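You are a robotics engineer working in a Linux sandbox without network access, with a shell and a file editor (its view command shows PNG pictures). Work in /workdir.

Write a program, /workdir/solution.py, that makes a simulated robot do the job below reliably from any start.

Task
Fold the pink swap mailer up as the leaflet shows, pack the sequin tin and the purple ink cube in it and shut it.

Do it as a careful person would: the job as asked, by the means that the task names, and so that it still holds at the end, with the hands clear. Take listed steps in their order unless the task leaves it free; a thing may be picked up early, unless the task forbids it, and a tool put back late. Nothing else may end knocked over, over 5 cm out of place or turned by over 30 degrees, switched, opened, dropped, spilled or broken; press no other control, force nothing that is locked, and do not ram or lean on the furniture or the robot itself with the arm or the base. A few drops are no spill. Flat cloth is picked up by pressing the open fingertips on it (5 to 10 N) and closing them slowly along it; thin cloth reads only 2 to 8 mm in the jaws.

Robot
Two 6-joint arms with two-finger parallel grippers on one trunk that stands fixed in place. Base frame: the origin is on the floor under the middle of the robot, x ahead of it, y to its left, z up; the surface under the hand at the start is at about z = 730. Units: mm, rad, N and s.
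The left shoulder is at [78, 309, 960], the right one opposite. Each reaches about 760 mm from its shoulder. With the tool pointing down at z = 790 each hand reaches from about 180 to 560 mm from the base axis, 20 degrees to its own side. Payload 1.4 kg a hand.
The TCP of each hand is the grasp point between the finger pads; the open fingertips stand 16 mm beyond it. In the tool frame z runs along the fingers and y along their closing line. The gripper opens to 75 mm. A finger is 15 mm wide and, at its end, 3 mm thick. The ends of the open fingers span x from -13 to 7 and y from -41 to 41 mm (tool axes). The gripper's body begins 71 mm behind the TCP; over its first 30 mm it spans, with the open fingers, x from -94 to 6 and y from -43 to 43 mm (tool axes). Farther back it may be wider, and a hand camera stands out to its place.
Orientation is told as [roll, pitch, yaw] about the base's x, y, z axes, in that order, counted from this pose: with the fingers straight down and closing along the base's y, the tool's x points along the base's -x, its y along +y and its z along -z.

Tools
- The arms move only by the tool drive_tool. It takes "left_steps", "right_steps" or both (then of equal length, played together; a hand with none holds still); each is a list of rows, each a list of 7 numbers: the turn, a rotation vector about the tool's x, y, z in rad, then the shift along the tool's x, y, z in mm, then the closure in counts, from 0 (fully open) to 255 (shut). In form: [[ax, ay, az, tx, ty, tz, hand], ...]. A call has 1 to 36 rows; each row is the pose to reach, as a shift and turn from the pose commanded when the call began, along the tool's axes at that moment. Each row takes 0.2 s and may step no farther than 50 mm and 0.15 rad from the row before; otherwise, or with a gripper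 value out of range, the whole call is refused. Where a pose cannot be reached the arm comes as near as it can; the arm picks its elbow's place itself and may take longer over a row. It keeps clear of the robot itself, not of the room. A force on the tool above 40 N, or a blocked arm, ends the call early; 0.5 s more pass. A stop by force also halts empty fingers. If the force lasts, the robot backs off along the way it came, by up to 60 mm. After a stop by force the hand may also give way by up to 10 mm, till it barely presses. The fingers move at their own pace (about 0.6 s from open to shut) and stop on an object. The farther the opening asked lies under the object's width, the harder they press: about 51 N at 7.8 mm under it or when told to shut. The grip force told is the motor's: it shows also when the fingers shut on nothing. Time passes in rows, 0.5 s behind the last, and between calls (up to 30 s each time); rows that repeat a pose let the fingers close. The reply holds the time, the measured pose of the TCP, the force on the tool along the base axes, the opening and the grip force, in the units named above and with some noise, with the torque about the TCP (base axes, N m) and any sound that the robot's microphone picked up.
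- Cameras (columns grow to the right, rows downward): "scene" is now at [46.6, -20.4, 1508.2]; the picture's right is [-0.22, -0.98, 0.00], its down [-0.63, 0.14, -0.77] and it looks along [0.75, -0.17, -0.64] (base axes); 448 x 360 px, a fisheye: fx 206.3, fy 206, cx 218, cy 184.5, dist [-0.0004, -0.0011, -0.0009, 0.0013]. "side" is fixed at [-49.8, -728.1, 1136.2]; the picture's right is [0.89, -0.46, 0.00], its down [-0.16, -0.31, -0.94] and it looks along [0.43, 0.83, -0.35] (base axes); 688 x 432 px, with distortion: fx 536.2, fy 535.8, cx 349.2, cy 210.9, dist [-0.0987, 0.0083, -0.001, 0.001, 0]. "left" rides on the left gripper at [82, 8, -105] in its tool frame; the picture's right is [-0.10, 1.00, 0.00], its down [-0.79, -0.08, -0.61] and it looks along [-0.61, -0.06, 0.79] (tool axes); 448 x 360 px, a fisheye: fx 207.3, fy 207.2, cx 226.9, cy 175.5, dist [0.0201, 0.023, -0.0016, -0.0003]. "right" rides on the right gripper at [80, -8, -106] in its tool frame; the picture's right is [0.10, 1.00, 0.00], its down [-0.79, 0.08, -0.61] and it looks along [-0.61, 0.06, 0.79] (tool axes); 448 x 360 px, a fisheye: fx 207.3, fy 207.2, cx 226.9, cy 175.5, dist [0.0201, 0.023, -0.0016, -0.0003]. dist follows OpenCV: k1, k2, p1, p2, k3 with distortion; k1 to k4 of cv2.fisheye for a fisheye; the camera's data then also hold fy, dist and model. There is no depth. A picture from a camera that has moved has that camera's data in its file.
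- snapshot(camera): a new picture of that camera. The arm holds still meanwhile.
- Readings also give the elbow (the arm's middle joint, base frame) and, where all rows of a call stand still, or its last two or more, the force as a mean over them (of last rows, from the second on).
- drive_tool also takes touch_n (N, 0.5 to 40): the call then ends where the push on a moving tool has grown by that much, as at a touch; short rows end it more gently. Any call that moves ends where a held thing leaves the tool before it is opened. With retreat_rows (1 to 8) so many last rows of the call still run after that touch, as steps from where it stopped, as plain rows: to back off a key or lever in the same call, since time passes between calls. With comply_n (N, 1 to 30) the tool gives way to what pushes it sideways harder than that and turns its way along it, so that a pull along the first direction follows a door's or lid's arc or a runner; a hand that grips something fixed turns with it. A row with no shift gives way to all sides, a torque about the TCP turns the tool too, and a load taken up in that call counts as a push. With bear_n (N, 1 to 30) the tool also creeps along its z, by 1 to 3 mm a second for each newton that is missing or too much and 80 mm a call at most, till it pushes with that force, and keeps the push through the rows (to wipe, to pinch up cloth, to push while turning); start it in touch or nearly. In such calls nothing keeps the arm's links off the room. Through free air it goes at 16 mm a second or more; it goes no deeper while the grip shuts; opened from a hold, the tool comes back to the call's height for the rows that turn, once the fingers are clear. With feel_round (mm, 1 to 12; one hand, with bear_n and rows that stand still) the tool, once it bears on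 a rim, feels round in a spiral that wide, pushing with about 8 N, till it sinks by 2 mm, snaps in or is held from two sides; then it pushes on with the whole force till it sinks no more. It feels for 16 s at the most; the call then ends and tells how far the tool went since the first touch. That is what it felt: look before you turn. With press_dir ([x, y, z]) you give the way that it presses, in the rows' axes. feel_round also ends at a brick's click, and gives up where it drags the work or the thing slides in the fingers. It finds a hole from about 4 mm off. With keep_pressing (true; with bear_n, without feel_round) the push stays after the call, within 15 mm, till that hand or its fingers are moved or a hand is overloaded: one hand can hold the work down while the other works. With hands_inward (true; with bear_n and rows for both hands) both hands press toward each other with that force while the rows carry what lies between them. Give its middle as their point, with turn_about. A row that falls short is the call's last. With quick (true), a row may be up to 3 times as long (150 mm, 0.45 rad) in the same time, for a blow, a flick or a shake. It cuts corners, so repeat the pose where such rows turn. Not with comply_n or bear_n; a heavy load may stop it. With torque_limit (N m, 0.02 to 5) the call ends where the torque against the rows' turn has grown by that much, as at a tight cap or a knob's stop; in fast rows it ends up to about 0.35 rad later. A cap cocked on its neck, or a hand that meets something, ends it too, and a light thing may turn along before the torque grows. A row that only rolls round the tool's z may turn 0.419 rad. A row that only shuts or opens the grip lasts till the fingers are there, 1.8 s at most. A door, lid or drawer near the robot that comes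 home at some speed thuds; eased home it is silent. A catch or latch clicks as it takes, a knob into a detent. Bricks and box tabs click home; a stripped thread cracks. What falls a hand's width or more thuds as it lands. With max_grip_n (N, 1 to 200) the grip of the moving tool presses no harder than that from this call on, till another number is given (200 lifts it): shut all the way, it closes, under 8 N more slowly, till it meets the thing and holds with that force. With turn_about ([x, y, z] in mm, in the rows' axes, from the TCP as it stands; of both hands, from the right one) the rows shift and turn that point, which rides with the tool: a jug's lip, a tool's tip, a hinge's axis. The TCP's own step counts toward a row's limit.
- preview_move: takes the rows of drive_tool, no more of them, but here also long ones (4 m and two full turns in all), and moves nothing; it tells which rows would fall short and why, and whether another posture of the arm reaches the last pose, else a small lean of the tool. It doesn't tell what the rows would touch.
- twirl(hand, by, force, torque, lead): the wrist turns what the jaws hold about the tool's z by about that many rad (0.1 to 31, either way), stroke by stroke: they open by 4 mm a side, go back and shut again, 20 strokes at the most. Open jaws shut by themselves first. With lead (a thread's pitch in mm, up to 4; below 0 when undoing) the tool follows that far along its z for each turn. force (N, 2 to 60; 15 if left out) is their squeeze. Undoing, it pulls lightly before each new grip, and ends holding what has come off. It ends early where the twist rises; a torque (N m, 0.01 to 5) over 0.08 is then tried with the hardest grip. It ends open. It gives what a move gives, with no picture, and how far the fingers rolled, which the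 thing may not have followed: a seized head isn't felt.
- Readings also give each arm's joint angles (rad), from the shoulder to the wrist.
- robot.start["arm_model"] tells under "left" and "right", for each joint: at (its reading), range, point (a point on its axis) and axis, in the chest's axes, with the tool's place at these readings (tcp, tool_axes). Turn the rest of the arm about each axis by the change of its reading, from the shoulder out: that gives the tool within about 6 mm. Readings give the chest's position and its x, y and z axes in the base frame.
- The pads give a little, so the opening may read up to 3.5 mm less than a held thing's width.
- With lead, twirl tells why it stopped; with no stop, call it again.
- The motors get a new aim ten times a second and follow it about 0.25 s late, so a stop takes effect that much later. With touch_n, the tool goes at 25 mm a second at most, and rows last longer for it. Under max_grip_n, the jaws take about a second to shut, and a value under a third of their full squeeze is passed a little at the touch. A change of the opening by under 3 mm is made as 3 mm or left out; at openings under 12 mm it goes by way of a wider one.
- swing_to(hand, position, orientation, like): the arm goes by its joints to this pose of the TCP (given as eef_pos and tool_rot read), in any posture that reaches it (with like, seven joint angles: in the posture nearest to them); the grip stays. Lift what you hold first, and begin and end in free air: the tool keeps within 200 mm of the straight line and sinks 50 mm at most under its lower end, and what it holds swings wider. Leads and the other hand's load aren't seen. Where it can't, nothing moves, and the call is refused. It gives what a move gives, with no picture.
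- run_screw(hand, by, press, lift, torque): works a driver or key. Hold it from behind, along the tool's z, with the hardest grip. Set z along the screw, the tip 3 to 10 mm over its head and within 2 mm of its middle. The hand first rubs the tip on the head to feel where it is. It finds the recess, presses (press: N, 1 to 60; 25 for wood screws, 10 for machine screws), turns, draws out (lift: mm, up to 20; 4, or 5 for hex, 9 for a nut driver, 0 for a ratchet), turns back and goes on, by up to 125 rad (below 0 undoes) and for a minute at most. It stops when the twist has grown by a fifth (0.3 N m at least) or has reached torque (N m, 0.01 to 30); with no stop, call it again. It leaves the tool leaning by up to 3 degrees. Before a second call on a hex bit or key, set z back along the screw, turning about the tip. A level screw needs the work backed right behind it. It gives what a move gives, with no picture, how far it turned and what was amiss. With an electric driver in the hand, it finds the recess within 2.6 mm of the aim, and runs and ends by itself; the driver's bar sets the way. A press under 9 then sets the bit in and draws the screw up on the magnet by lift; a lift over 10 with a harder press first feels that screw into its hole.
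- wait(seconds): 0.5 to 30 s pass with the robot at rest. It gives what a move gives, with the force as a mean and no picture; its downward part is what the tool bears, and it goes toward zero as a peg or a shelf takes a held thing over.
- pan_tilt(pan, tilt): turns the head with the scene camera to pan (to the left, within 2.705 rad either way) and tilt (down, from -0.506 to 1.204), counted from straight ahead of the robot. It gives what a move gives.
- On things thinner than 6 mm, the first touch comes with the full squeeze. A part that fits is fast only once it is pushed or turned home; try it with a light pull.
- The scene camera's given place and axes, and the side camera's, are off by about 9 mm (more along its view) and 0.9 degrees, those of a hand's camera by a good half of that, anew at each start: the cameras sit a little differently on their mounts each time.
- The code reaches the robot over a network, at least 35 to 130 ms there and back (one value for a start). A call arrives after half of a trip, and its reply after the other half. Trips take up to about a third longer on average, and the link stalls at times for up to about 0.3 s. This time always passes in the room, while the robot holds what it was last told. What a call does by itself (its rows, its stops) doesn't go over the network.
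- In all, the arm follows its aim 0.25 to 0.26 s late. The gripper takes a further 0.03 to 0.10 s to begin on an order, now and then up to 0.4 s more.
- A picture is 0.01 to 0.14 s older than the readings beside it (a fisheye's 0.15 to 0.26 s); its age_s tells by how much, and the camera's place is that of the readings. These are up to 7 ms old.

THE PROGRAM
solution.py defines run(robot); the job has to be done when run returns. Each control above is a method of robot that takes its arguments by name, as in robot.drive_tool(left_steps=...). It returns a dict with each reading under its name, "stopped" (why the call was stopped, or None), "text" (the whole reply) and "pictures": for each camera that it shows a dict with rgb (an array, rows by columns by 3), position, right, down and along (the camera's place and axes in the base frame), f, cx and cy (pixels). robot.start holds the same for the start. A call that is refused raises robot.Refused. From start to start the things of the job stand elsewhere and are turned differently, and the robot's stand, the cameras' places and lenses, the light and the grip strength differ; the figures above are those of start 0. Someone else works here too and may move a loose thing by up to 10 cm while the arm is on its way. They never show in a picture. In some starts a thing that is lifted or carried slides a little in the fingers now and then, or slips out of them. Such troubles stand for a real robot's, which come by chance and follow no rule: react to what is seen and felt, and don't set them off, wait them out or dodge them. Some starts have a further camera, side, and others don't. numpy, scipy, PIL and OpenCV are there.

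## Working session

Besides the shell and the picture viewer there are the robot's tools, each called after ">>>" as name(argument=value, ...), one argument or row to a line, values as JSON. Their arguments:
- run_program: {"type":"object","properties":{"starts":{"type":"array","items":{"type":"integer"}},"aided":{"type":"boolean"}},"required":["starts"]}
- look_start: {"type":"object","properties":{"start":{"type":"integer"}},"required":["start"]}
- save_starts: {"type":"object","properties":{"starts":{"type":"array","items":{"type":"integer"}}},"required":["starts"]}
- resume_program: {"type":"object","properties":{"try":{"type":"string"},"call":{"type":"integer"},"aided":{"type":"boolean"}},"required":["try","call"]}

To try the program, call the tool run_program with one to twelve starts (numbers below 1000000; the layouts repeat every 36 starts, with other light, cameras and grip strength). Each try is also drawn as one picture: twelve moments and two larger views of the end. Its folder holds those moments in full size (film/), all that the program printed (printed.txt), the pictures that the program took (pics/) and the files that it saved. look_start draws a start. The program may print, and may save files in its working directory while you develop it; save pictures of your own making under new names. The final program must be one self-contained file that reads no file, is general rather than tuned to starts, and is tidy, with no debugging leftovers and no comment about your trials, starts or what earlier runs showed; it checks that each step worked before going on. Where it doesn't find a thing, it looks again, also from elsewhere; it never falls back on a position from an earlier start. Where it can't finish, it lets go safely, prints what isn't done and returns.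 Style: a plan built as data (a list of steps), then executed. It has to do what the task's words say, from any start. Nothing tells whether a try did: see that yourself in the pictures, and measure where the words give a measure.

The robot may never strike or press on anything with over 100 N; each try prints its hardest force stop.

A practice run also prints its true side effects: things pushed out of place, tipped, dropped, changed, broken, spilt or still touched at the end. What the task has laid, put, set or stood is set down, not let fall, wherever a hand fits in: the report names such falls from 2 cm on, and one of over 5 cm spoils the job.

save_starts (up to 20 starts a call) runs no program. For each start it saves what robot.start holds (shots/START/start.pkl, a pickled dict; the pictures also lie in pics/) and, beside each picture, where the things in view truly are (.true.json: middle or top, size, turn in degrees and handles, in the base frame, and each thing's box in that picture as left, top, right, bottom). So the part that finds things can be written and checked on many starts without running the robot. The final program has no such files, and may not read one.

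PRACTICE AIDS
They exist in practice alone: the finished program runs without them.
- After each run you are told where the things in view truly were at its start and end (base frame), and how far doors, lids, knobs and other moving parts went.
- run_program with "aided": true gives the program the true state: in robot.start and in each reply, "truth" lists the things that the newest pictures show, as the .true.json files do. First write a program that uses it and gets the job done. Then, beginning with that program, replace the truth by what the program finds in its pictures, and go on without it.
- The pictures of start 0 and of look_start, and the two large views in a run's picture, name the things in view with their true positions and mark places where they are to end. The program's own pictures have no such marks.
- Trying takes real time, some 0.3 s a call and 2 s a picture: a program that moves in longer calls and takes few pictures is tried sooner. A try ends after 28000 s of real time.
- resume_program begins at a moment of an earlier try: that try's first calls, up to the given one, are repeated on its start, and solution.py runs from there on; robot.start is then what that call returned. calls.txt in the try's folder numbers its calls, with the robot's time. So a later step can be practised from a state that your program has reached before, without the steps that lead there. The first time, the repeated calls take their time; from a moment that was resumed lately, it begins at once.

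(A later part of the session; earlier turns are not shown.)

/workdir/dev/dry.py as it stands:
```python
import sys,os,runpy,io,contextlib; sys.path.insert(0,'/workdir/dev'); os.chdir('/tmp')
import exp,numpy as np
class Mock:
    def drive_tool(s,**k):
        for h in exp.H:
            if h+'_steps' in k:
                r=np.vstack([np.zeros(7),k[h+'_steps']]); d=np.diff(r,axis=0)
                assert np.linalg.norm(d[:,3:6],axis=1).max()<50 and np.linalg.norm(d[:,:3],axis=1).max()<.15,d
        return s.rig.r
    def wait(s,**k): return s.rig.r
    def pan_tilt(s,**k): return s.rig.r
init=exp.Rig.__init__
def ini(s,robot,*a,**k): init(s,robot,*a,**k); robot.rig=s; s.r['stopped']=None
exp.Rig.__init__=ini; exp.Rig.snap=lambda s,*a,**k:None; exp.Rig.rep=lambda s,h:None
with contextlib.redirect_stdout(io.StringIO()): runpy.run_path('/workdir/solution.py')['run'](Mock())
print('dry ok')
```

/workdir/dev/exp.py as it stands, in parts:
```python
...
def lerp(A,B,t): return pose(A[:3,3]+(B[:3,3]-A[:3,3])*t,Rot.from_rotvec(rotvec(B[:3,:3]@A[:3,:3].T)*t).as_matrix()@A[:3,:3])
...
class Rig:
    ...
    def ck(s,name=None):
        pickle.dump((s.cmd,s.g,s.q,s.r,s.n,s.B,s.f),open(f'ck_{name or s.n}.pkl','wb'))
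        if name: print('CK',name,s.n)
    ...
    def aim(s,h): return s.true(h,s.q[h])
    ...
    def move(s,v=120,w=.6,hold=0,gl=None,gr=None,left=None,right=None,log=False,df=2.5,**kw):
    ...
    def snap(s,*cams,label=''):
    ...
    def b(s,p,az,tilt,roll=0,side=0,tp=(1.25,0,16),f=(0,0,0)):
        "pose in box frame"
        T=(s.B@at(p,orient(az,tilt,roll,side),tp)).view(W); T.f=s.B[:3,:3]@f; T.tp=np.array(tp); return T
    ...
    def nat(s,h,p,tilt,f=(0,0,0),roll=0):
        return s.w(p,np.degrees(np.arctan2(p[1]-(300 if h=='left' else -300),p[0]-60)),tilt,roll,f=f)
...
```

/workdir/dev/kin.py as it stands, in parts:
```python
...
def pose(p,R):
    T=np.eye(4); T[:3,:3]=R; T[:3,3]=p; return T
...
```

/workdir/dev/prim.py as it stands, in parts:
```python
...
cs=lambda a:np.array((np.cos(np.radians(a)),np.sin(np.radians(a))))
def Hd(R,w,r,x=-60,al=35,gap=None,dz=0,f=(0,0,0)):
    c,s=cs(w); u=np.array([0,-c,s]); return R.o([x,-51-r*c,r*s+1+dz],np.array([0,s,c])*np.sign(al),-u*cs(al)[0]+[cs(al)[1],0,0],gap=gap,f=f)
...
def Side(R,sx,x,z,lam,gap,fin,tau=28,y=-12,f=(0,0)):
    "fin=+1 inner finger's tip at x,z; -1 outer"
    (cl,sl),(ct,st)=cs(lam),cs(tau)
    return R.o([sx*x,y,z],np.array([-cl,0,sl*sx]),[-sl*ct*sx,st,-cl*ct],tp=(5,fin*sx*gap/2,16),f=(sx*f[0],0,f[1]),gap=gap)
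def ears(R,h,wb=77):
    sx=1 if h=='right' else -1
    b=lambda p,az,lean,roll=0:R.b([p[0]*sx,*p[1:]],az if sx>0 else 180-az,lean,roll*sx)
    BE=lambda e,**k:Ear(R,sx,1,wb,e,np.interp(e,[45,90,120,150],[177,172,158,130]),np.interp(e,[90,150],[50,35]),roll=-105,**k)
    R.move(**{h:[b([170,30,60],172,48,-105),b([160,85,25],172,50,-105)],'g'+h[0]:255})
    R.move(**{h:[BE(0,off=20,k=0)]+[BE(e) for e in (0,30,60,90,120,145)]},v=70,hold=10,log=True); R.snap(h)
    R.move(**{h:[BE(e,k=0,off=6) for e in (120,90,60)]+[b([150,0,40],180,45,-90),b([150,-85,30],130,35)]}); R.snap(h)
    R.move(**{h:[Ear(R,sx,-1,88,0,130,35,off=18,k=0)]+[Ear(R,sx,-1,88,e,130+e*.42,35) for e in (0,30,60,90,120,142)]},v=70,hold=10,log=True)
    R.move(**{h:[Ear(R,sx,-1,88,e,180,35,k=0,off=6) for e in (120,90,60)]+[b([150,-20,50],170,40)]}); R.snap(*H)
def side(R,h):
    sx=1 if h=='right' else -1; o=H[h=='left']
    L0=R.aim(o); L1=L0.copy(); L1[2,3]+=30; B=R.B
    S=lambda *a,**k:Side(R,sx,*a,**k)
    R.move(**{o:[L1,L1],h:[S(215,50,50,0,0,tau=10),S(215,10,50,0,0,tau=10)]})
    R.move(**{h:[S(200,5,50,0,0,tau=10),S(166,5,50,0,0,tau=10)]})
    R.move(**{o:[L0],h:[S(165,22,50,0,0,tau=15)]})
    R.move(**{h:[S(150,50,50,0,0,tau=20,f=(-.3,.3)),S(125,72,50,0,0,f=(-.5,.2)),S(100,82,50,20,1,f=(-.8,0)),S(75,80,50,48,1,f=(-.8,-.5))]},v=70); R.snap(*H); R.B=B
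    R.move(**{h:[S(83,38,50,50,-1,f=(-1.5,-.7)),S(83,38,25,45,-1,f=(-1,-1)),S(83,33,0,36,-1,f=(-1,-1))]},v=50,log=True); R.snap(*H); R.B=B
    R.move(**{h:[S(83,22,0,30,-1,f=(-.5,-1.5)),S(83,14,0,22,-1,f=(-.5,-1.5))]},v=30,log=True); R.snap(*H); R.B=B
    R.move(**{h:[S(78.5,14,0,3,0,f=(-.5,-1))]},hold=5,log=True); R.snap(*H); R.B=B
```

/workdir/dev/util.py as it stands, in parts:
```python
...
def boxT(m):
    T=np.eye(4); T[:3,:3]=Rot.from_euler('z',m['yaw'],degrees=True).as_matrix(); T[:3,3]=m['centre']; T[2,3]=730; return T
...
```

>>> resume_program(
  try="038_start8",
  call=95,
  aided=true,
)

```text
start 8: the program ran to its end; ended at 207 s after 15 calls; force stops 0; side effects: none; picture: runs/046_start8/film.png
truly, at the start (base frame, mm): pink swap mailer middle [347.0, 42.0, 731.0], turned -96.0 degrees; sequin tin middle [397.0, -184.0, 739.0], turned -117.0 degrees; pink swap mailer inside top [351.0, 42.0, 732.0], turned -96.0 degrees; purple ink cube middle [545.0, 195.0, 739.0], turned 31.0 degrees; pink swap mailer right inner wall middle [331.0, -114.0, 731.0], turned to -0.0 degrees (shut 90.0, open 0.0); pink swap mailer right wall top middle [334.0, -88.0, 731.0], turned to -0.0 degrees (shut 90.0, open 0.0); pink swap mailer right outer wall middle [336.0, -62.0, 731.0], turned to -0.0 degrees (shut 90.0, open 0.0); pink swap mailer left inner wall middle [363.0, 198.0, 731.0], turned to -0.0 degrees (shut 90.0, open 0.0); pink swap mailer left wall top middle [360.0, 173.0, 731.0], turned to -0.0 degrees (shut 90.0, open 0.0); pink swap mailer right front ear middle [264.0, -50.0, 731.0], turned to -0.0 degrees (shut 90.0, open 0.0); pink swap mailer left outer wall middle [357.0, 147.0, 731.0], turned to -0.0 degrees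 (shut 90.0, open 0.0); pink swap mailer left front ear middle [284.0, 149.0, 731.0], turned to -0.0 degrees (shut 90.0, open 0.0); pink swap mailer right back ear middle [410.0, -65.0, 731.0], turned to 0.0 degrees (shut 90.0, open 0.0); pink swap mailer left back ear middle [430.0, 134.0, 731.0], turned to 0.0 degrees (shut 90.0, open 0.0); pink swap mailer front wall middle [273.0, 50.0, 731.0], turned to 0.0 degrees (shut 90.0, open 0.0); pink swap mailer right lid wing middle [488.0, -63.0, 731.0], turned to 0.0 degrees (shut 90.0, open 0.0)
truly, at the end (base frame, mm): pink swap mailer middle [393.0, -46.0, 731.0], turned -2.0 degrees; sequin tin middle [561.0, -282.0, 739.0], turned -117.0 degrees; pink swap mailer inside top [393.0, -42.0, 732.0], turned -2.0 degrees; purple ink cube middle [499.0, 342.0, 739.0], turned 42.0 degrees; pink swap mailer right front ear middle [491.0, -122.0, 738.0], turned to 0.1 degrees (shut 90.0, open 0.0); pink swap mailer front wall middle [391.0, -120.0, 738.0], turned to 16.9 degrees (shut 90.0, open 0.0); pink swap mailer right outer wall middle [498.0, -50.0, 731.0], turned to 0.0 degrees (shut 90.0, open 0.0); pink swap mailer right wall top middle [525.0, -51.0, 731.0], turned to -0.0 degrees (shut 90.0, open 0.0); pink swap mailer right inner wall middle [550.0, -52.0, 731.0], turned to 0.1 degrees (shut 90.0, open 0.0); pink swap mailer right back ear middle [496.0, 7.0, 753.0], turned to -0.8 degrees (shut 90.0, open 0.0); pink swap mailer right lid wing middle [485.0, 9.0, 829.0], turned to 0.3 degrees (shut 90.0, open 0.0); pink swap mailer back wall middle [395.0, 11.0, 754.0], turned to 76.3 degrees (shut 90.0, open 0.0); pink swap mailer lid middle [395.0, 13.0, 827.0], turned to 17.7 degrees (shut 90.0, open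 0.0); pink swap mailer left front ear middle [290.0, -115.0, 738.0], turned to 0.1 degrees (shut 90.0, open 0.0); pink swap mailer tuck flap middle [396.0, 8.0, 898.0], turned to -1.6 degrees (shut 90.0, open 0.0); pink swap mailer left outer wall middle [288.0, -42.0, 731.0], turned to 0.0 degrees (shut 90.0, open 0.0)
truly, parts that move: pink swap mailer right inner wall turns from 90 (shut) to 0 (open) degrees: -0 at the start, -0 to 0.1 on the way, 0.1 at the end; pink swap mailer right wall top turns from 90 (shut) to 0 (open) degrees: -0 at the start, -0 to -0 on the way, -0 at the end; pink swap mailer right outer wall turns from 90 (shut) to 0 (open) degrees: -0 at the start, -0 to 0.5 on the way, 0 at the end; pink swap mailer left inner wall turns from 90 (shut) to 0 (open) degrees: -0 at the start, -0 to -0 on the way, -0 at the end; pink swap mailer left wall top turns from 90 (shut) to 0 (open) degrees: -0 at the start, -0 to -0 on the way, 0 at the end; pink swap mailer right front ear turns from 90 (shut) to 0 (open) degrees: -0 at the start, -0 to 0.1 on the way, 0.1 at the end; pink swap mailer left outer wall turns from 90 (shut) to 0 (open) degrees: -0 at the start, -0 to 0.7 on the way, 0 at the end; pink swap mailer left front ear turns from 90 (shut) to 0 (open) degrees: -0 at the start, -0 to 0.1 on the way, 0.1 at the end
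  l aim [58.  25.3 29.1] dev [-0.4  4.1 -5.6] [ 0.9 -0.6  0. ] F [ 1.5 -0.3  0.2] gap 0.0
NEAR line 12 [ 65. 194. 172.  93.   8.]
98  ([394.0, -12.0, 731.0], 0.0, 0) BW=135 FW=16 L=16 TF=-1
  l aim [58.  18.5 20.9] dev [ -5.1   8.  -21.3] [ 2.5  0.2 -0.5] F [-3.3  1.2  1.3] gap 0.0
100  ([393.0, -46.0, 731.0], -2.0, 0) BW=82 FW=16 L=17 TF=-1
  l aim [58.  18.5 20.9] dev [ -4.8   7.8 -21.5] [ 2.5  0.3 -0.4] F [-0.5  2.9  4.8] gap 0.0
102  ([393.0, -46.0, 731.0], -2.0, 0) BW=82 FW=16 L=17 TF=-1
105  ([393.0, -46.0, 731.0], -2.0, 0) BW=82 FW=16 L=17 TF=-1
108  ([393.0, -46.0, 731.0], -2.0, 0) BW=76 FW=16 L=17 TF=-1
CK over 108
110  ([393.0, -46.0, 731.0], -2.0, 0) BW=76 FW=16 L=17 TF=-1
```

```bash
cd /workdir && cat > solution.py <<'E'
import sys; sys.path.insert(0,'/workdir/dev')
from prim import *
def run(robot):
    R=Rig(robot,8,('038_start8',95))
    def S(w,r=38,off=3,lean=45,k=1,F=None):
        c,s=cs(w); F=F or k*(20+.75*w)/r; return R.b([58,51+r*c+off*s,r*s-off*c+1],-90,lean,90,f=(0,-F*s,F*c))
    B=R.B
    R.move(left=[S(145,lean=35,F=4),S(152,lean=35,F=6)],log=True); R.snap('right'); R.B=B
    R.move(left=[S(155,lean=35,F=9)],log=True); R.snap('right'); R.B=B
    R.move(left=[S(155,lean=35,F=12)],log=True); R.snap('right'); R.B=B
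    R.wait(20); R.snap('right','left'); R.B=B
    R.move(left=[S(145,lean=35),S(120,k=.3),S(90,k=0),S(70,r=70,k=0,lean=55),R.b([58,200,60],-90,50,90)]); R.snap('left','right'); R.ck('over')
    R.wait(30); R.snap('right')
E
python3 dev/dry.py
```

```text
dry ok
```

>>> resume_program(
  try="038_start8",
  call=95,
  aided=true,
)

```text
start 8: the program ran to its end; ended at 205 s after 14 calls; force stops 0; side effects: swap box is still touched; picture: runs/047_start8/film.png
truly, at the start (base frame, mm): pink swap mailer middle [347.0, 42.0, 731.0], turned -96.0 degrees; sequin tin middle [397.0, -184.0, 739.0], turned -117.0 degrees; pink swap mailer inside top [351.0, 42.0, 732.0], turned -96.0 degrees; purple ink cube middle [545.0, 195.0, 739.0], turned 31.0 degrees; pink swap mailer right inner wall middle [331.0, -114.0, 731.0], turned to -0.0 degrees (shut 90.0, open 0.0); pink swap mailer right wall top middle [334.0, -88.0, 731.0], turned to -0.0 degrees (shut 90.0, open 0.0); pink swap mailer right outer wall middle [336.0, -62.0, 731.0], turned to -0.0 degrees (shut 90.0, open 0.0); pink swap mailer left inner wall middle [363.0, 198.0, 731.0], turned to -0.0 degrees (shut 90.0, open 0.0); pink swap mailer left wall top middle [360.0, 173.0, 731.0], turned to -0.0 degrees (shut 90.0, open 0.0); pink swap mailer right front ear middle [264.0, -50.0, 731.0], turned to -0.0 degrees (shut 90.0, open 0.0); pink swap mailer left outer wall middle [357.0, 147.0, 731.0], turned to -0.0 degrees (shut 90.0, open 0.0); pink swap mailer left front ear middle [284.0, 149.0, 731.0], turned to -0.0 degrees (shut 90.0, open 0.0); pink swap mailer right back ear middle [410.0, -65.0, 731.0], turned to 0.0 degrees (shut 90.0, open 0.0); pink swap mailer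 left back ear middle [430.0, 134.0, 731.0], turned to 0.0 degrees (shut 90.0, open 0.0); pink swap mailer front wall middle [273.0, 50.0, 731.0], turned to 0.0 degrees (shut 90.0, open 0.0); pink swap mailer right lid wing middle [488.0, -63.0, 731.0], turned to 0.0 degrees (shut 90.0, open 0.0)
truly, at the end (base frame, mm): pink swap mailer middle [394.0, -12.0, 731.0], turned 0.0 degrees; sequin tin middle [561.0, -282.0, 739.0], turned -117.0 degrees; pink swap mailer inside top [394.0, -8.0, 732.0], turned 0.0 degrees; purple ink cube middle [499.0, 342.0, 739.0], turned 42.0 degrees; pink swap mailer right outer wall middle [499.0, -12.0, 731.0], turned to 0.2 degrees (shut 90.0, open 0.0); pink swap mailer front wall middle [394.0, -85.0, 738.0], turned to 16.9 degrees (shut 90.0, open 0.0); pink swap mailer right inner wall middle [551.0, -13.0, 731.0], turned to 0.1 degrees (shut 90.0, open 0.0); pink swap mailer right back ear middle [491.0, 48.0, 754.0], turned to -32.0 degrees (shut 90.0, open 0.0); pink swap mailer back wall middle [394.0, 37.0, 755.0], turned to 94.9 degrees (shut 90.0, open 0.0); pink swap mailer right lid wing middle [484.0, 31.0, 830.0], turned to 0.3 degrees (shut 90.0, open 0.0); pink swap mailer lid middle [394.0, 32.0, 829.0], turned to -0.8 degrees (shut 90.0, open 0.0); pink swap mailer left front ear middle [293.0, -84.0, 738.0], turned to 0.1 degrees (shut 90.0, open 0.0); pink swap mailer left outer wall middle [289.0, -11.0, 731.0], turned to 0.2 degrees (shut 90.0, open 0.0); pink swap mailer tuck flap middle [395.0, 27.0, 899.0], turned to -1.7 degrees (shut 90.0, open 0.0); pink swap mailer left back ear middle [297.0, 49.0, 754.0], turned to -32.0 degrees (shut 90.0, open 0.0); pink swap mailer left lid wing middle [304.0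, 32.0, 831.0], turned to 0.0 degrees (shut 90.0, open 0.0)
truly, parts that move: pink swap mailer right inner wall turns from 90 (shut) to 0 (open) degrees: -0 at the start, -0 to 0.1 on the way, 0.1 at the end; pink swap mailer right wall top turns from 90 (shut) to 0 (open) degrees: -0 at the start, -0 to -0 on the way, -0 at the end; pink swap mailer right outer wall turns from 90 (shut) to 0 (open) degrees: -0 at the start, -0 to 0.3 on the way, 0.2 at the end; pink swap mailer left inner wall turns from 90 (shut) to 0 (open) degrees: -0 at the start, -0 to -0 on the way, -0 at the end; pink swap mailer left wall top turns from 90 (shut) to 0 (open) degrees: -0 at the start, -0 to -0 on the way, -0 at the end; pink swap mailer right front ear turns from 90 (shut) to 0 (open) degrees: -0 at the start, -0 to -0 on the way, -0 at the end; pink swap mailer left outer wall turns from 90 (shut) to 0 (open) degrees: -0 at the start, -0 to 0.3 on the way, 0.2 at the end; pink swap mailer left front ear turns from 90 (shut) to 0 (open) degrees: -0 at the start, -0 to 0.1 on the way, 0.1 at the end
  l aim [58.  18.9 21.5] dev [-0.8  4.8  2. ] [ 0.4 -0.4 -0.1] F [-2.1  3.5  5.4] gap 0.0
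97  ([394.0, -12.0, 731.0], 0.0, 0) BW=140 FW=16 L=9 LBE=-5 RBE=-5 TF=-1
  l aim [58.  17.8 19.8] dev [-0.6  4.1  0.7] [ 0.5  0.  -0.1] F [-0.8  4.8  8.3] gap 0.0
99  ([394.0, -12.0, 731.0], 0.0, 0) BW=146 FW=16 L=1 LBE=-17 RBE=-17 TF=-1
  l aim [58.  17.8 19.8] dev [-0.6  2.4 -1.5] [ 0.5 -0.3 -0.1] F [ 1.8  4.9 10.5] gap 0.0
101  ([394.0, -12.0, 731.0], 0.0, 0) BW=150 FW=16 L=-4 LBE=-27 RBE=-27 TF=-1
104  ([394.0, -12.0, 731.0], 0.0, 0) BW=157 FW=16 L=-13 LBE=-58 RBE=-58 TF=-1
107  ([394.0, -12.0, 731.0], 0.0, 0) BW=95 FW=16 LBE=-32 RBE=-32 TF=-1
CK over 107
109  ([394.0, -12.0, 731.0], 0.0, 0) BW=94 FW=16 LBE=-32 RBE=-32 TF=-1
```

```bash
cd /workdir
cat > solution.py <<'E'
import sys; sys.path.insert(0,'/workdir/dev')
from prim import *
def run(robot):
    R=Rig(robot,8,('047_start8',101))
    def S(w,r=38,off=3,lean=45,k=1,F=None):
        c,s=cs(w); F=F or k*(20+.75*w)/r; return R.b([58,51+r*c+off*s,r*s-off*c+1],-90,lean,90,f=(0,-F*s,F*c))
    B=R.B
    R.move(left=[S(151,lean=35,F=6)],log=True); R.wait(12); R.snap('right'); R.B=B
    R.move(left=[S(145,lean=35),S(120,k=.3),S(90,k=0),S(70,r=70,k=0,lean=55),R.b([58,200,60],-90,50,90)]); R.snap('left','right')
    Q2=lambda x,y,z,f=0,g=0:R.b([x,y,z],90,52,-90,f=(0,g,-f))
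    def F(w,r,off=0,x=68,lean=None,f=(0,0,0)):
        c,s=cs(w); return R.b([x,-51-r*c,r*s+1],90,90-w if lean is None else lean,-90,tp=(1.25,off,16),f=f)
    R.move(left=R.nat('left',[330,300,150],15))
    R.move(right=[Q2(64,-40,3),Q2(64,-50,40),F(25,80,-15,lean=55)]); R.move(gr=153)
    R.move(right=[F(2,58,-15,lean=55),F(4,33,-15,lean=55)],v=40)
    R.move(right=[F(35,24)],gr=255,hold=3,v=30)
    R.move(right=[F(w,24) for w in (55,75)])
    P=[F(80,24)]; B0=R.B; B1=boxT(dict(yaw=-70,centre=[430,0,0]))
    for t in (.15,.3,.45,.6,.8,1): R.B=lerp(B0,B1,t); P.append(F(90,24,f=(0,0,-1)))
    R.move(right=P,log=True,hold=20); R.move(right=[F(70,24),F(55,24)])
    R.move(gr=100,hold=2); T=R.aim('right'); R.move(right=[T@pose([0,0,-50],np.eye(3)),R.nat('right',[350,-200,120],20)]); R.snap('right','left')
    R.move(left=[Hd(R,56,80,gap=40),Hd(R,56,24)])
    R.move(gl=255,hold=3); R.move(left=[Hd(R,75,24)]); R.B=boxT(dict(yaw=-90,centre=[430,0,0])); R.move(left=[Hd(R,90,24)],log=True); R.snap('left','right'); R.ck('B')
    ears(R,'right',88); R.ck('ears'); side(R,'right'); R.ck('side')
    R.move(right=[Side(R,1,78.5,16,0,50,0),Side(R,1,78.5,80,0,50,0)],v=60); R.snap('right','left')
E
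python3 - <<'E'
s=open('/workdir/dev/prim.py').read()
i=s.index("    R.move(**{h:[S(150,50")
s=s[:i]+'''    R.move(**{h:[S(150,50,50,0,0,tau=20,f=(-.3,.3)),S(125,72,50,0,0,f=(-.5,.2)),S(100,82,50,20,1,f=(-.8,0)),S(75,80,50,30,1,f=(-.8,-.5))]},v=70); R.snap(h); B=R.B
    S=lambda *a,**k:Side(R,sx,*a,y=0,**k)
    R.move(**{h:[S(62,72,30,30,1,f=(-1.5,-.7)),S(54,58,0,33,1,f=(-1.5,-1.5)),S(54,48,0,33,1,f=(-.5,-2.5))]},v=40,hold=10,log=True); R.snap(h); R.B=B
    R.move(**{h:[S(83,33,0,30,-1,f=(0,-2.5)),S(82,22,0,22,-1,f=(0,-2))]},v=30,log=True); R.snap(h); R.B=B
    R.move(**{h:[S(82,16,0,14,-1,f=(0,-1.5))]},v=30,log=True); R.snap(h); R.B=B
    R.move(**{h:[S(78.5,16,0,3,0,f=(0,-1))]},hold=5,log=True); R.snap(h); R.B=B
'''
s=s.replace("BE(0,off=20,k=0)","BE(-12,off=20,k=0)").replace("b([160,85,25]","b([160,90,25]")
open('/workdir/dev/prim.py','w').write(s)
E
python3 dev/dry.py
```

```text
dry okNEAR line 14 [378. 121. 172. 238.   8.]
```

>>> resume_program(
  try="047_start8",
  call=101,
  aided=true,
)

```text
start 8: the program ran to its end; ended at 244 s after 49 calls; force stops 0; side effects: swap box front is still touched; picture: runs/048_start8/film.png
truly, at the start (base frame, mm): pink swap mailer middle [347.0, 42.0, 731.0], turned -96.0 degrees; sequin tin middle [397.0, -184.0, 739.0], turned -117.0 degrees; pink swap mailer inside top [351.0, 42.0, 732.0], turned -96.0 degrees; purple ink cube middle [545.0, 195.0, 739.0], turned 31.0 degrees; pink swap mailer right inner wall middle [331.0, -114.0, 731.0], turned to -0.0 degrees (shut 90.0, open 0.0); pink swap mailer right wall top middle [334.0, -88.0, 731.0], turned to -0.0 degrees (shut 90.0, open 0.0); pink swap mailer right outer wall middle [336.0, -62.0, 731.0], turned to -0.0 degrees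 (shut 90.0, open 0.0); pink swap mailer left inner wall middle [363.0, 198.0, 731.0], turned to -0.0 degrees (shut 90.0, open 0.0); pink swap mailer left wall top middle [360.0, 173.0, 731.0], turned to -0.0 degrees (shut 90.0, open 0.0); pink swap mailer right front ear middle [264.0, -50.0, 731.0], turned to -0.0 degrees (shut 90.0, open 0.0); pink swap mailer left outer wall middle [357.0, 147.0, 731.0], turned to -0.0 degrees (shut 90.0, open 0.0); pink swap mailer left front ear middle [284.0, 149.0, 731.0], turned to -0.0 degrees (shut 90.0, open 0.0); pink swap mailer right back ear middle [410.0, -65.0, 731.0], turned to 0.0 degrees (shut 90.0, open 0.0); pink swap mailer left back ear middle [430.0, 134.0, 731.0], turned to 0.0 degrees (shut 90.0, open 0.0); pink swap mailer front wall middle [273.0, 50.0, 731.0], turned to 0.0 degrees (shut 90.0, open 0.0); pink swap mailer right lid wing middle [488.0, -63.0, 731.0], turned to 0.0 degrees (shut 90.0, open 0.0)
truly, at the end (base frame, mm): pink swap mailer middle [434.0, 0.0, 732.0], turned -90.0 degrees; sequin tin middle [561.0, -282.0, 739.0], turned -117.0 degrees; pink swap mailer inside top [438.0, 0.0, 733.0], turned -90.0 degrees; purple ink cube middle [499.0, 342.0, 739.0], turned 42.0 degrees; pink swap mailer left front ear middle [383.0, 101.0, 754.0], turned to 0.0 degrees (shut 90.0, open 0.0); pink swap mailer right inner wall middle [435.0, -90.0, 785.0], turned to 57.9 degrees (shut 90.0, open 0.0); pink swap mailer right wall top middle [434.0, -110.0, 772.0], turned to 43.3 degrees (shut 90.0, open 0.0); pink swap mailer right front ear middle [404.0, -80.0, 755.0], turned to 85.6 degrees (shut 90.0, open 0.0); pink swap mailer front wall middle [383.0, 0.0, 756.0], turned to 88.1 degrees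 (shut 90.0, open 0.0); pink swap mailer left outer wall middle [434.0, 105.0, 732.0], turned to 0.2 degrees (shut 90.0, open 0.0); pink swap mailer right lid wing middle [493.0, -90.0, 831.0], turned to 0.2 degrees (shut 90.0, open 0.0); pink swap mailer right outer wall middle [434.0, -96.0, 751.0], turned to 51.1 degrees (shut 90.0, open 0.0); pink swap mailer right back ear middle [467.0, -81.0, 756.0], turned to 81.3 degrees (shut 90.0, open 0.0); pink swap mailer left wall top middle [434.0, 132.0, 732.0], turned to 0.0 degrees (shut 90.0, open 0.0); pink swap mailer left inner wall middle [434.0, 157.0, 732.0], turned to 0.0 degrees (shut 90.0, open 0.0); pink swap mailer lid middle [493.0, 0.0, 829.0], turned to 6.8 degrees (shut 90.0, open 0.0)
truly, parts that move: pink swap mailer right inner wall turns from 90 (shut) to 0 (open) degrees: -0 at the start, -0.3 to 108.7 on the way, 57.9 at the end; pink swap mailer right wall top turns from 90 (shut) to 0 (open) degrees: -0 at the start, -0.4 to 80.1 on the way, 43.3 at the end; pink swap mailer right outer wall turns from 90 (shut) to 0 (open) degrees: -0 at the start, -0 to 90.4 on the way, 51.1 at the end; pink swap mailer left inner wall turns from 90 (shut) to 0 (open) degrees: -0 at the start, -0 to -0 on the way, 0 at the end; pink swap mailer left wall top turns from 90 (shut) to 0 (open) degrees: -0 at the start, -0 to -0 on the way, 0 at the end; pink swap mailer right front ear turns from 90 (shut) to 0 (open) degrees: -0 at the start, -0 to 151.6 on the way, 85.6 at the end; pink swap mailer left outer wall turns from 90 (shut) to 0 (open) degrees: -0 at the start, -0.3 to 0.3 on the way, 0.2 at the end; pink swap mailer left front ear turns from 90 (shut) to 0 (open) degrees: -0 at the start, -0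 to 0.1 on the way, 0 at the end
  l aim [58.  19.2 22. ] dev [-0.6  0.8 -2.3] [0.3 0.2 0.1] F [0.4 3.3 4.6] gap 0.0
104  ([394.0, -12.0, 731.0], 0.0, 0) BW=149 FW=16 L=-3 LBE=-29 RBE=-29 TF=-1
107  ([394.0, -12.0, 731.0], 0.0, 0) BW=89 FW=16 L=6 LBE=-13 RBE=-13 TF=-1
NEAR line 14 [378. 121. 172. 238.   8.]
  r aim [ 68. -51.  25.] dev [-0.1 16.9  7.2] [ 3.7  0.5 -0.2] F [0.4 0.2 3.4] gap 1.5
119  ([443.0, 5.0, 731.0], -70.0, 0) FW=47 LBE=-13 RBE=-13
  l aim [-60. -51.  25.] dev [0.9 2.7 3.4] [ 1.2 -0.  -0.1] F [-0.7 -2.2  0.5] gap 1.5
125  ([434.0, -3.0, 732.0], -90.0, 1) BW=82 FW=87 L=6 LBE=-13
CK B 125
  r aim [50.7 28.5 18.8] dev [-1.5  3.6  0.4] [0.7 0.7 0. ] F [0.  1.4 0.8] gap 0.0
128  ([434.0, -3.0, 732.0], -90.0, 1) BW=79 FW=87 L=6 RBE=146
130  ([434.0, -3.0, 732.0], -90.0, 1) BW=79 FW=87 LBE=-13
  r aim [ 52.  -27.1  18.8] dev [ 0.7 -3.9 -0.2] [-1.1  0.3 -0. ] F [ 0.5 -0.4 -0.1] gap 0.0
134  ([434.0, -3.0, 732.0], -90.0, 1) FW=87 LBE=-13 RBE=80 RFE=83
CK ears 134
139  ([433.0, 0.0, 732.0], -90.0, 0) FW=88 LBE=-11 RBE=89 RFE=89 RIW=6 ROW=88 RWT=6
  r aim [54.  0. 48.] dev [-2.3 -2.8  0.3] [-0.8  0.7  0.4] F [ 0.7 -0.2  1.9] gap 33.0
141  ([433.0, 0.0, 732.0], -90.0, 0) BW=80 FW=88 L=6 RBE=94 RFE=89 RIW=21 ROW=90 RWT=73
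  r aim [82.  0. 22.] dev [-1.6  0.8  3.4] [0.1 0.1 0.2] F [0.4 0.4 2.4] gap 22.2
143  ([434.0, 1.0, 731.0], -90.0, 0) BW=81 FW=88 RBE=93 RFE=89 RIW=68 ROW=90 RWT=79
  r aim [82.  0. 16.] dev [-0.9  0.6  2.8] [-0.1 -0.1 -0. ] F [ 0.4 -0.   1.3] gap 13.5
145  ([434.0, 1.0, 731.0], -90.0, 0) BW=82 FW=88 RBE=91 RFE=89 RIW=86 ROW=90 RWT=80
  r aim [78.5 -0.  16. ] dev [-1.5  1.8  2.7] [ 0.2 -0.  -0.2] F [ 0.3 -0.   3.3] gap 6.0
147  ([435.0, 1.0, 731.0], -90.0, 0) BW=82 FW=88 RBE=89 RFE=89 RIW=108 ROW=89 RWT=71
CK side 147
150  ([434.0, 0.0, 732.0], -90.0, 1) FW=88 L=6 LBE=-11 RBE=81 RFE=85 RIW=57 ROW=51 RWT=43
```

View /workdir/dev/sheet.jpg

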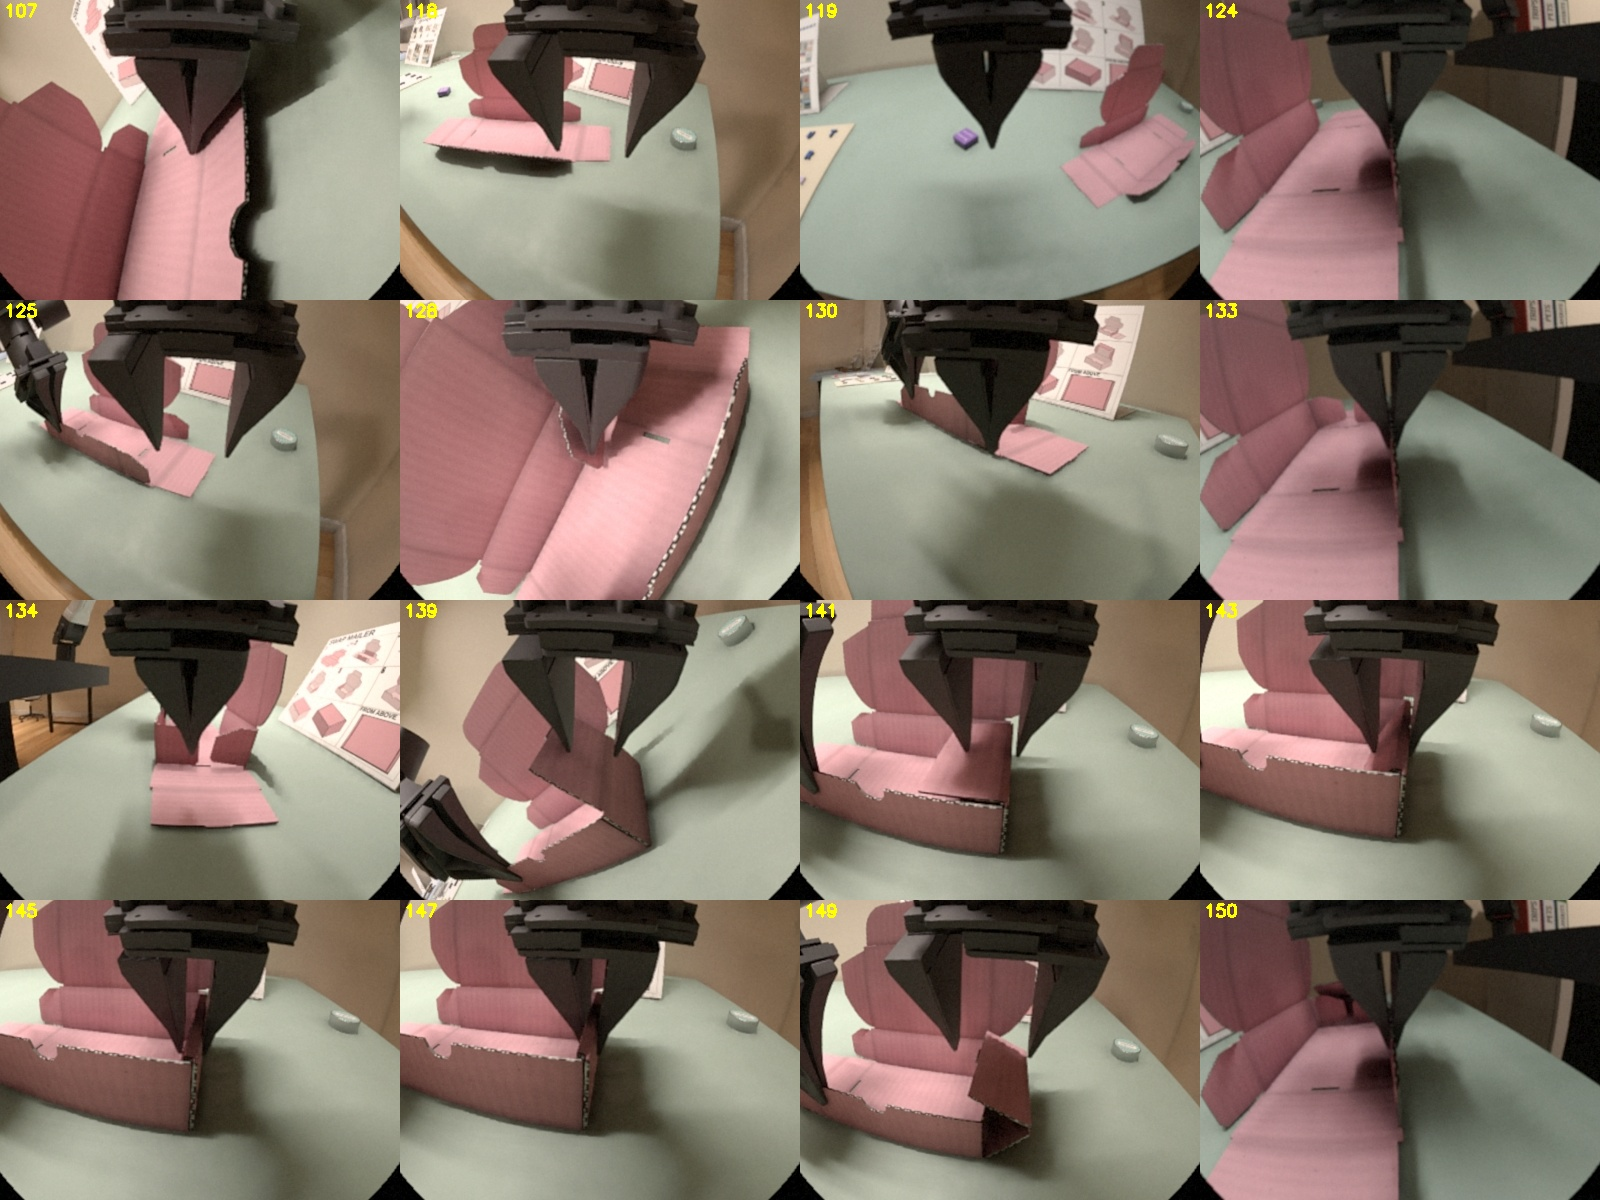

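```bash
cd /workdir && cat > solution.py <<'E'
import sys; sys.path.insert(0,'/workdir/dev')
from prim import *
def run(robot):
    R=Rig(robot,8,('048_start8',134)); h='right'
    N=lambda x,y,z,f=0:R.b([x,y,z],180,52,-105,f=(0,-f,0))
    R.move(right=[R.b([170,30,60],172,48,-105),R.b([160,90,28],172,50,-105),N(74,85,28)])
    R.move(right=[N(74,58,28),N(74,52,28,1.5)],v=40,hold=3,log=True); R.snap(*H)
    R.move(right=[N(74,60,28),N(74,85,28),R.b([160,90,28],172,50,-105),R.b([170,30,60],172,48,-90),R.b([170,-20,50],170,40)],v=60); R.snap(*H)
    side(R,'right'); R.ck('side')
    R.move(right=[Side(R,1,78.5,16,0,50,0),Side(R,1,78.5,80,0,50,0)],v=60); R.snap('right','left')
E
sed -i 's/S(82,22,0,22,-1,f=(0,-2))/S(82,24,0,22,-1,f=(0,-2))/; s/S(82,16,0,14,-1,f=(0,-1.5))/S(82,20,0,14,-1,f=(0,-2))/; s/\[S(78.5,16,0,3,0,f=(0,-1))\]},hold=5/[S(82,14,0,8,-1,f=(0,-3)),S(78.5,12,0,3,0,f=(0,-3))]},v=10,hold=5/' dev/prim.py
python3 dev/dry.py
```

```text
dry ok
```

>>> resume_program(
  try="048_start8",
  call=134,
  aided=true,
)

```text
start 8: the program ran to its end; ended at 259 s after 23 calls; force stops 0; side effects: swap box front is still touched; picture: runs/049_start8/film.png
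truly, at the start (base frame, mm): pink swap mailer middle [347.0, 42.0, 731.0], turned -96.0 degrees; sequin tin middle [397.0, -184.0, 739.0], turned -117.0 degrees; pink swap mailer inside top [351.0, 42.0, 732.0], turned -96.0 degrees; purple ink cube middle [545.0, 195.0, 739.0], turned 31.0 degrees; pink swap mailer right inner wall middle [331.0, -114.0, 731.0], turned to -0.0 degrees (shut 90.0, open 0.0); pink swap mailer right wall top middle [334.0, -88.0, 731.0], turned to -0.0 degrees (shut 90.0, open 0.0); pink swap mailer right outer wall middle [336.0, -62.0, 731.0], turned to -0.0 degrees (shut 90.0, open 0.0); pink swap mailer left inner wall middle [363.0, 198.0, 731.0], turned to -0.0 degrees (shut 90.0, open 0.0); pink swap mailer left wall top middle [360.0, 173.0, 731.0], turned to -0.0 degrees (shut 90.0, open 0.0); pink swap mailer right front ear middle [264.0, -50.0, 731.0], turned to -0.0 degrees (shut 90.0, open 0.0); pink swap mailer left outer wall middle [357.0, 147.0, 731.0], turned to -0.0 degrees (shut 90.0, open 0.0); pink swap mailer left front ear middle [284.0, 149.0, 731.0], turned to -0.0 degrees (shut 90.0, open 0.0); pink swap mailer right back ear middle [410.0, -65.0, 731.0], turned to 0.0 degrees (shut 90.0, open 0.0); pink swap mailer left back ear middle [430.0, 134.0, 731.0], turned to 0.0 degrees (shut 90.0, open 0.0); pink swap mailer front wall middle [273.0, 50.0, 731.0], turned to 0.0 degrees (shut 90.0, open 0.0); pink swap mailer right lid wing middle [488.0, -63.0, 731.0], turned to 0.0 degrees (shut 90.0, open 0.0)
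truly, at the end (base frame, mm): pink swap mailer middle [433.0, -1.0, 731.0], turned -90.0 degrees; sequin tin middle [561.0, -282.0, 739.0], turned -117.0 degrees; pink swap mailer inside top [437.0, -1.0, 732.0], turned -90.0 degrees; purple ink cube middle [499.0, 342.0, 739.0], turned 42.0 degrees; pink swap mailer left front ear middle [382.0, 100.0, 753.0], turned to 0.0 degrees (shut 90.0, open 0.0); pink swap mailer right inner wall middle [433.0, -91.0, 787.0], turned to 42.3 degrees (shut 90.0, open 0.0); pink swap mailer right wall top middle [433.0, -111.0, 771.0], turned to 51.9 degrees (shut 90.0, open 0.0); pink swap mailer right front ear middle [403.0, -81.0, 754.0], turned to 86.0 degrees (shut 90.0, open 0.0); pink swap mailer front wall middle [381.0, -1.0, 755.0], turned to 88.6 degrees (shut 90.0, open 0.0); pink swap mailer right lid wing middle [487.0, -91.0, 831.0], turned to 0.2 degrees (shut 90.0, open 0.0); pink swap mailer left outer wall middle [433.0, 104.0, 731.0], turned to 0.3 degrees (shut 90.0, open 0.0); pink swap mailer right outer wall middle [433.0, -96.0, 750.0], turned to 51.5 degrees (shut 90.0, open 0.0); pink swap mailer right back ear middle [464.0, -82.0, 756.0], turned to 83.0 degrees (shut 90.0, open 0.0); pink swap mailer left wall top middle [433.0, 131.0, 731.0], turned to 0.0 degrees (shut 90.0, open 0.0); pink swap mailer left inner wall middle [433.0, 156.0, 731.0], turned to 0.0 degrees (shut 90.0, open 0.0); pink swap mailer lid middle [488.0, -1.0, 829.0], turned to 6.1 degrees (shut 90.0, open 0.0)
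truly, parts that move: pink swap mailer right inner wall turns from 90 (shut) to 0 (open) degrees: -0 at the start, -0.1 to 83.1 on the way, 42.3 at the end; pink swap mailer right wall top turns from 90 (shut) to 0 (open) degrees: -0 at the start, -0.2 to 94.9 on the way, 51.9 at the end; pink swap mailer right outer wall turns from 90 (shut) to 0 (open) degrees: -0 at the start, -0 to 90.5 on the way, 51.5 at the end; pink swap mailer left inner wall turns from 90 (shut) to 0 (open) degrees: -0 at the start, -0 to -0 on the way, 0 at the end; pink swap mailer left wall top turns from 90 (shut) to 0 (open) degrees: -0 at the start, -0 to -0 on the way, 0 at the end; pink swap mailer right front ear turns from 90 (shut) to 0 (open) degrees: -0 at the start, -0 to 90.5 on the way, 86 at the end; pink swap mailer left outer wall turns from 90 (shut) to 0 (open) degrees: -0 at the start, -0.3 to 0.3 on the way, 0.3 at the end; pink swap mailer left front ear turns from 90 (shut) to 0 (open) degrees: -0 at the start, -0 to 0.1 on the way, 0 at the end
  r aim [74. 52. 28.] dev [ 1.6 -1.3 -3.3] [-0.4  0.2 -0.1] F [-0.4  1.1  0. ] gap 0.0
138  ([429.0, -2.0, 731.0], -91.0, 0) BW=92 FW=88 RBE=80 RFE=83
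141  ([430.0, -2.0, 731.0], -91.0, 0) FW=88 LBE=-13 RBE=80 RFE=83
146  ([432.0, -1.0, 731.0], -90.0, 0) FW=88 LBE=-13 RBE=89 RFE=89 RIW=6 ROW=89 RWT=6
  r aim [54.  0. 48.] dev [-3.3 -3.2 -1.7] [-0.8  0.8  0.4] F [-0.1 -0.6  1.3] gap 33.0
148  ([432.0, -1.0, 731.0], -90.0, 0) BW=83 FW=88 L=7 RBE=89 RFE=89 RIW=10 ROW=90 RWT=86
  r aim [82.  0. 24.] dev [-1.  -0.   2.5] [-0.2 -0.   0.2] F [-0.6  0.   2.4] gap 22.0
150  ([433.0, -1.0, 731.0], -90.0, 0) BW=84 FW=88 L=6 RBE=89 RFE=89 RIW=48 ROW=90 RWT=94
  r aim [82.  0. 20.] dev [-1.5  0.3  5.3] [ 0.1 -0.4  0. ] F [-0.9  0.5  4.9] gap 13.2
152  ([433.0, 0.0, 731.0], -90.0, 0) BW=84 FW=88 RBE=90 RFE=89 RIW=68 ROW=90 RWT=94
  r aim [78.5  0.  12. ] dev [-4.5  1.4 13.2] [ 0.2  0.7 -0.1] F [ 2.6 -2.9 12.8] gap 10.5
154  ([433.0, 0.0, 731.0], -90.0, 0) BW=84 FW=88 RBE=90 RFE=90 RIW=83 ROW=90 RWT=84
CK side 154
157  ([433.0, -1.0, 731.0], -90.0, 0) FW=88 L=6 RBE=83 RFE=86 RIW=42 ROW=51 RWT=51
```

```bash
cd /workdir && python3 - <<'E'
import pickle,sys; sys.path.insert(0,'dev')
import exp
for t,n in (('049',151),('049',153),('048',146),('041',147),('043',157)):
    r=pickle.load(open(f'runs/{t}_start8/ck_{n}.pkl','rb'))[3]; print(t,n,r['right_finger_gap'],r['right_grip_force'])
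print(pickle.load(open(f'runs/049_start8/ck_153.pkl','rb'))[3]['text'])
E
ls runs/049_start8/pics | head -30
```

```text
049 151 13.2 5.9
049 153 10.5 50.0
048 146 6.0 21.2
041 147 9.8 22.7
043 157 5.8 17.2
t: 256.9
left_eef_pos: [383.8, 73.2, 766.2]
left_tool_rot: [-0.035, -0.632, -1.646]
left_force: [0.5, 1.1, -1.6]
left_mean force: [0.26, 1.33, -1.55]
left_wrist_torque: [-0.26, -0.06, 0.03]
left_finger_gap: 1.5
left_grip_force: 49.8
left_joint angles: [0.459, 0.627, 0.0, 1.955, 0.33, 0.976, -1.127]
left_elbow: [217.1, 223.0, 1173.8]
right_eef_pos: [429.0, -71.9, 774.8]
right_tool_rot: [0.037, -0.509, -0.028]
right_force: [-2.9, -2.6, 12.8]
right_mean force: [-3.11, -2.46, 13.3]
right_wrist_torque: [0.45, 0.06, -0.01]
right_finger_gap: 10.5
right_grip_force: 50.0
right_joint angles: [0.6, 0.621, 0.0, 1.909, 0.164, 1.831, 0.56]
right_elbow: [203.0, -202.1, 1174.9]
right joints allow a turn about the tool's z of: [1.396, -2.618]
chest position: [-0.1, 0.2, 960.0]
chest axes: [[1.0, 0.0, 0.0002], [0.0, 1.0, 0.0], [-0.0002, 0.0, 1.0]]
head pan, tilt: [0.169, 0.733]
174_right.json
174_right.png
177_left.json
177_left.png
178_right.json
178_right.png
181_left.json
181_left.png
182_right.json
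182_right.png
187_right.json
187_right.png
190_right.json
190_right.png
192_right.json
192_right.png
194_right.json
194_right.png
196_right.json
196_right.png
198_right.json
198_right.png
199_left.json
199_left.png
```

```bash
cd /workdir && python3 - <<'E'
import cv2,numpy as np
L=[cv2.imread(f'runs/049_start8/pics/{n}_right.png')[::-1,::-1] for n in (192,194,196)]
L=[cv2.resize((255*(i[110:290,140:300]/255.)**.6).astype(np.uint8),None,fx=3,fy=3,interpolation=cv2.INTER_CUBIC) for i in L]
cv2.imwrite('dev/sheet.jpg',np.hstack(L))
E
```

```text
(no output)
```

View /workdir/dev/sheet.jpg

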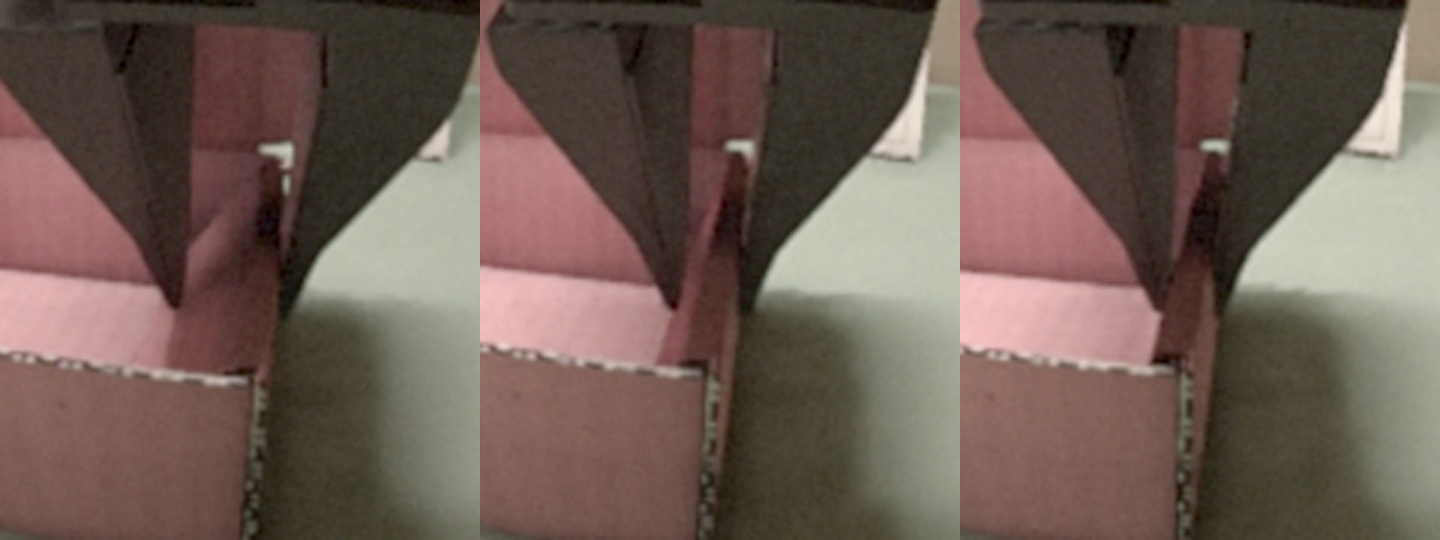

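```bash
cd /workdir
cat > solution.py <<'E'
import sys; sys.path.insert(0,'/workdir/dev')
from prim import *
def run(robot):
    R=Rig(robot,8,('049_start8',150)); h='right'
    S=lambda *a,**k:Side(R,1,*a,y=0,**k); B=R.B
    def see(): R.snap(h); R.B=B; print('grip',R.r['right_grip_force'],R.r['right_finger_gap'])
    R.move(right=[S(82,22,0,26,-1,f=(0,-1.5)),S(82,5,0,26,-1,f=(0,-1))],v=30,hold=25,log=True); see()
    R.move(right=[S(82,5,0,15,-1,f=(0,0)),S(78.5,6,0,3,0)],v=30,hold=5,log=True); see()
    R.move(right=[S(78.5,6,0,3,0)],hold=5,max_grip_n=6); see()
    R.move(right=[S(78.5,6,0,3,0)],hold=5,max_grip_n=3); see()
    R.move(right=[S(78.5,8,0,50,0),S(78.5,80,0,50,0)],v=60,max_grip_n=200); R.snap('right','left')
E
python3 dev/dry.py
```

```text
dry ok
```

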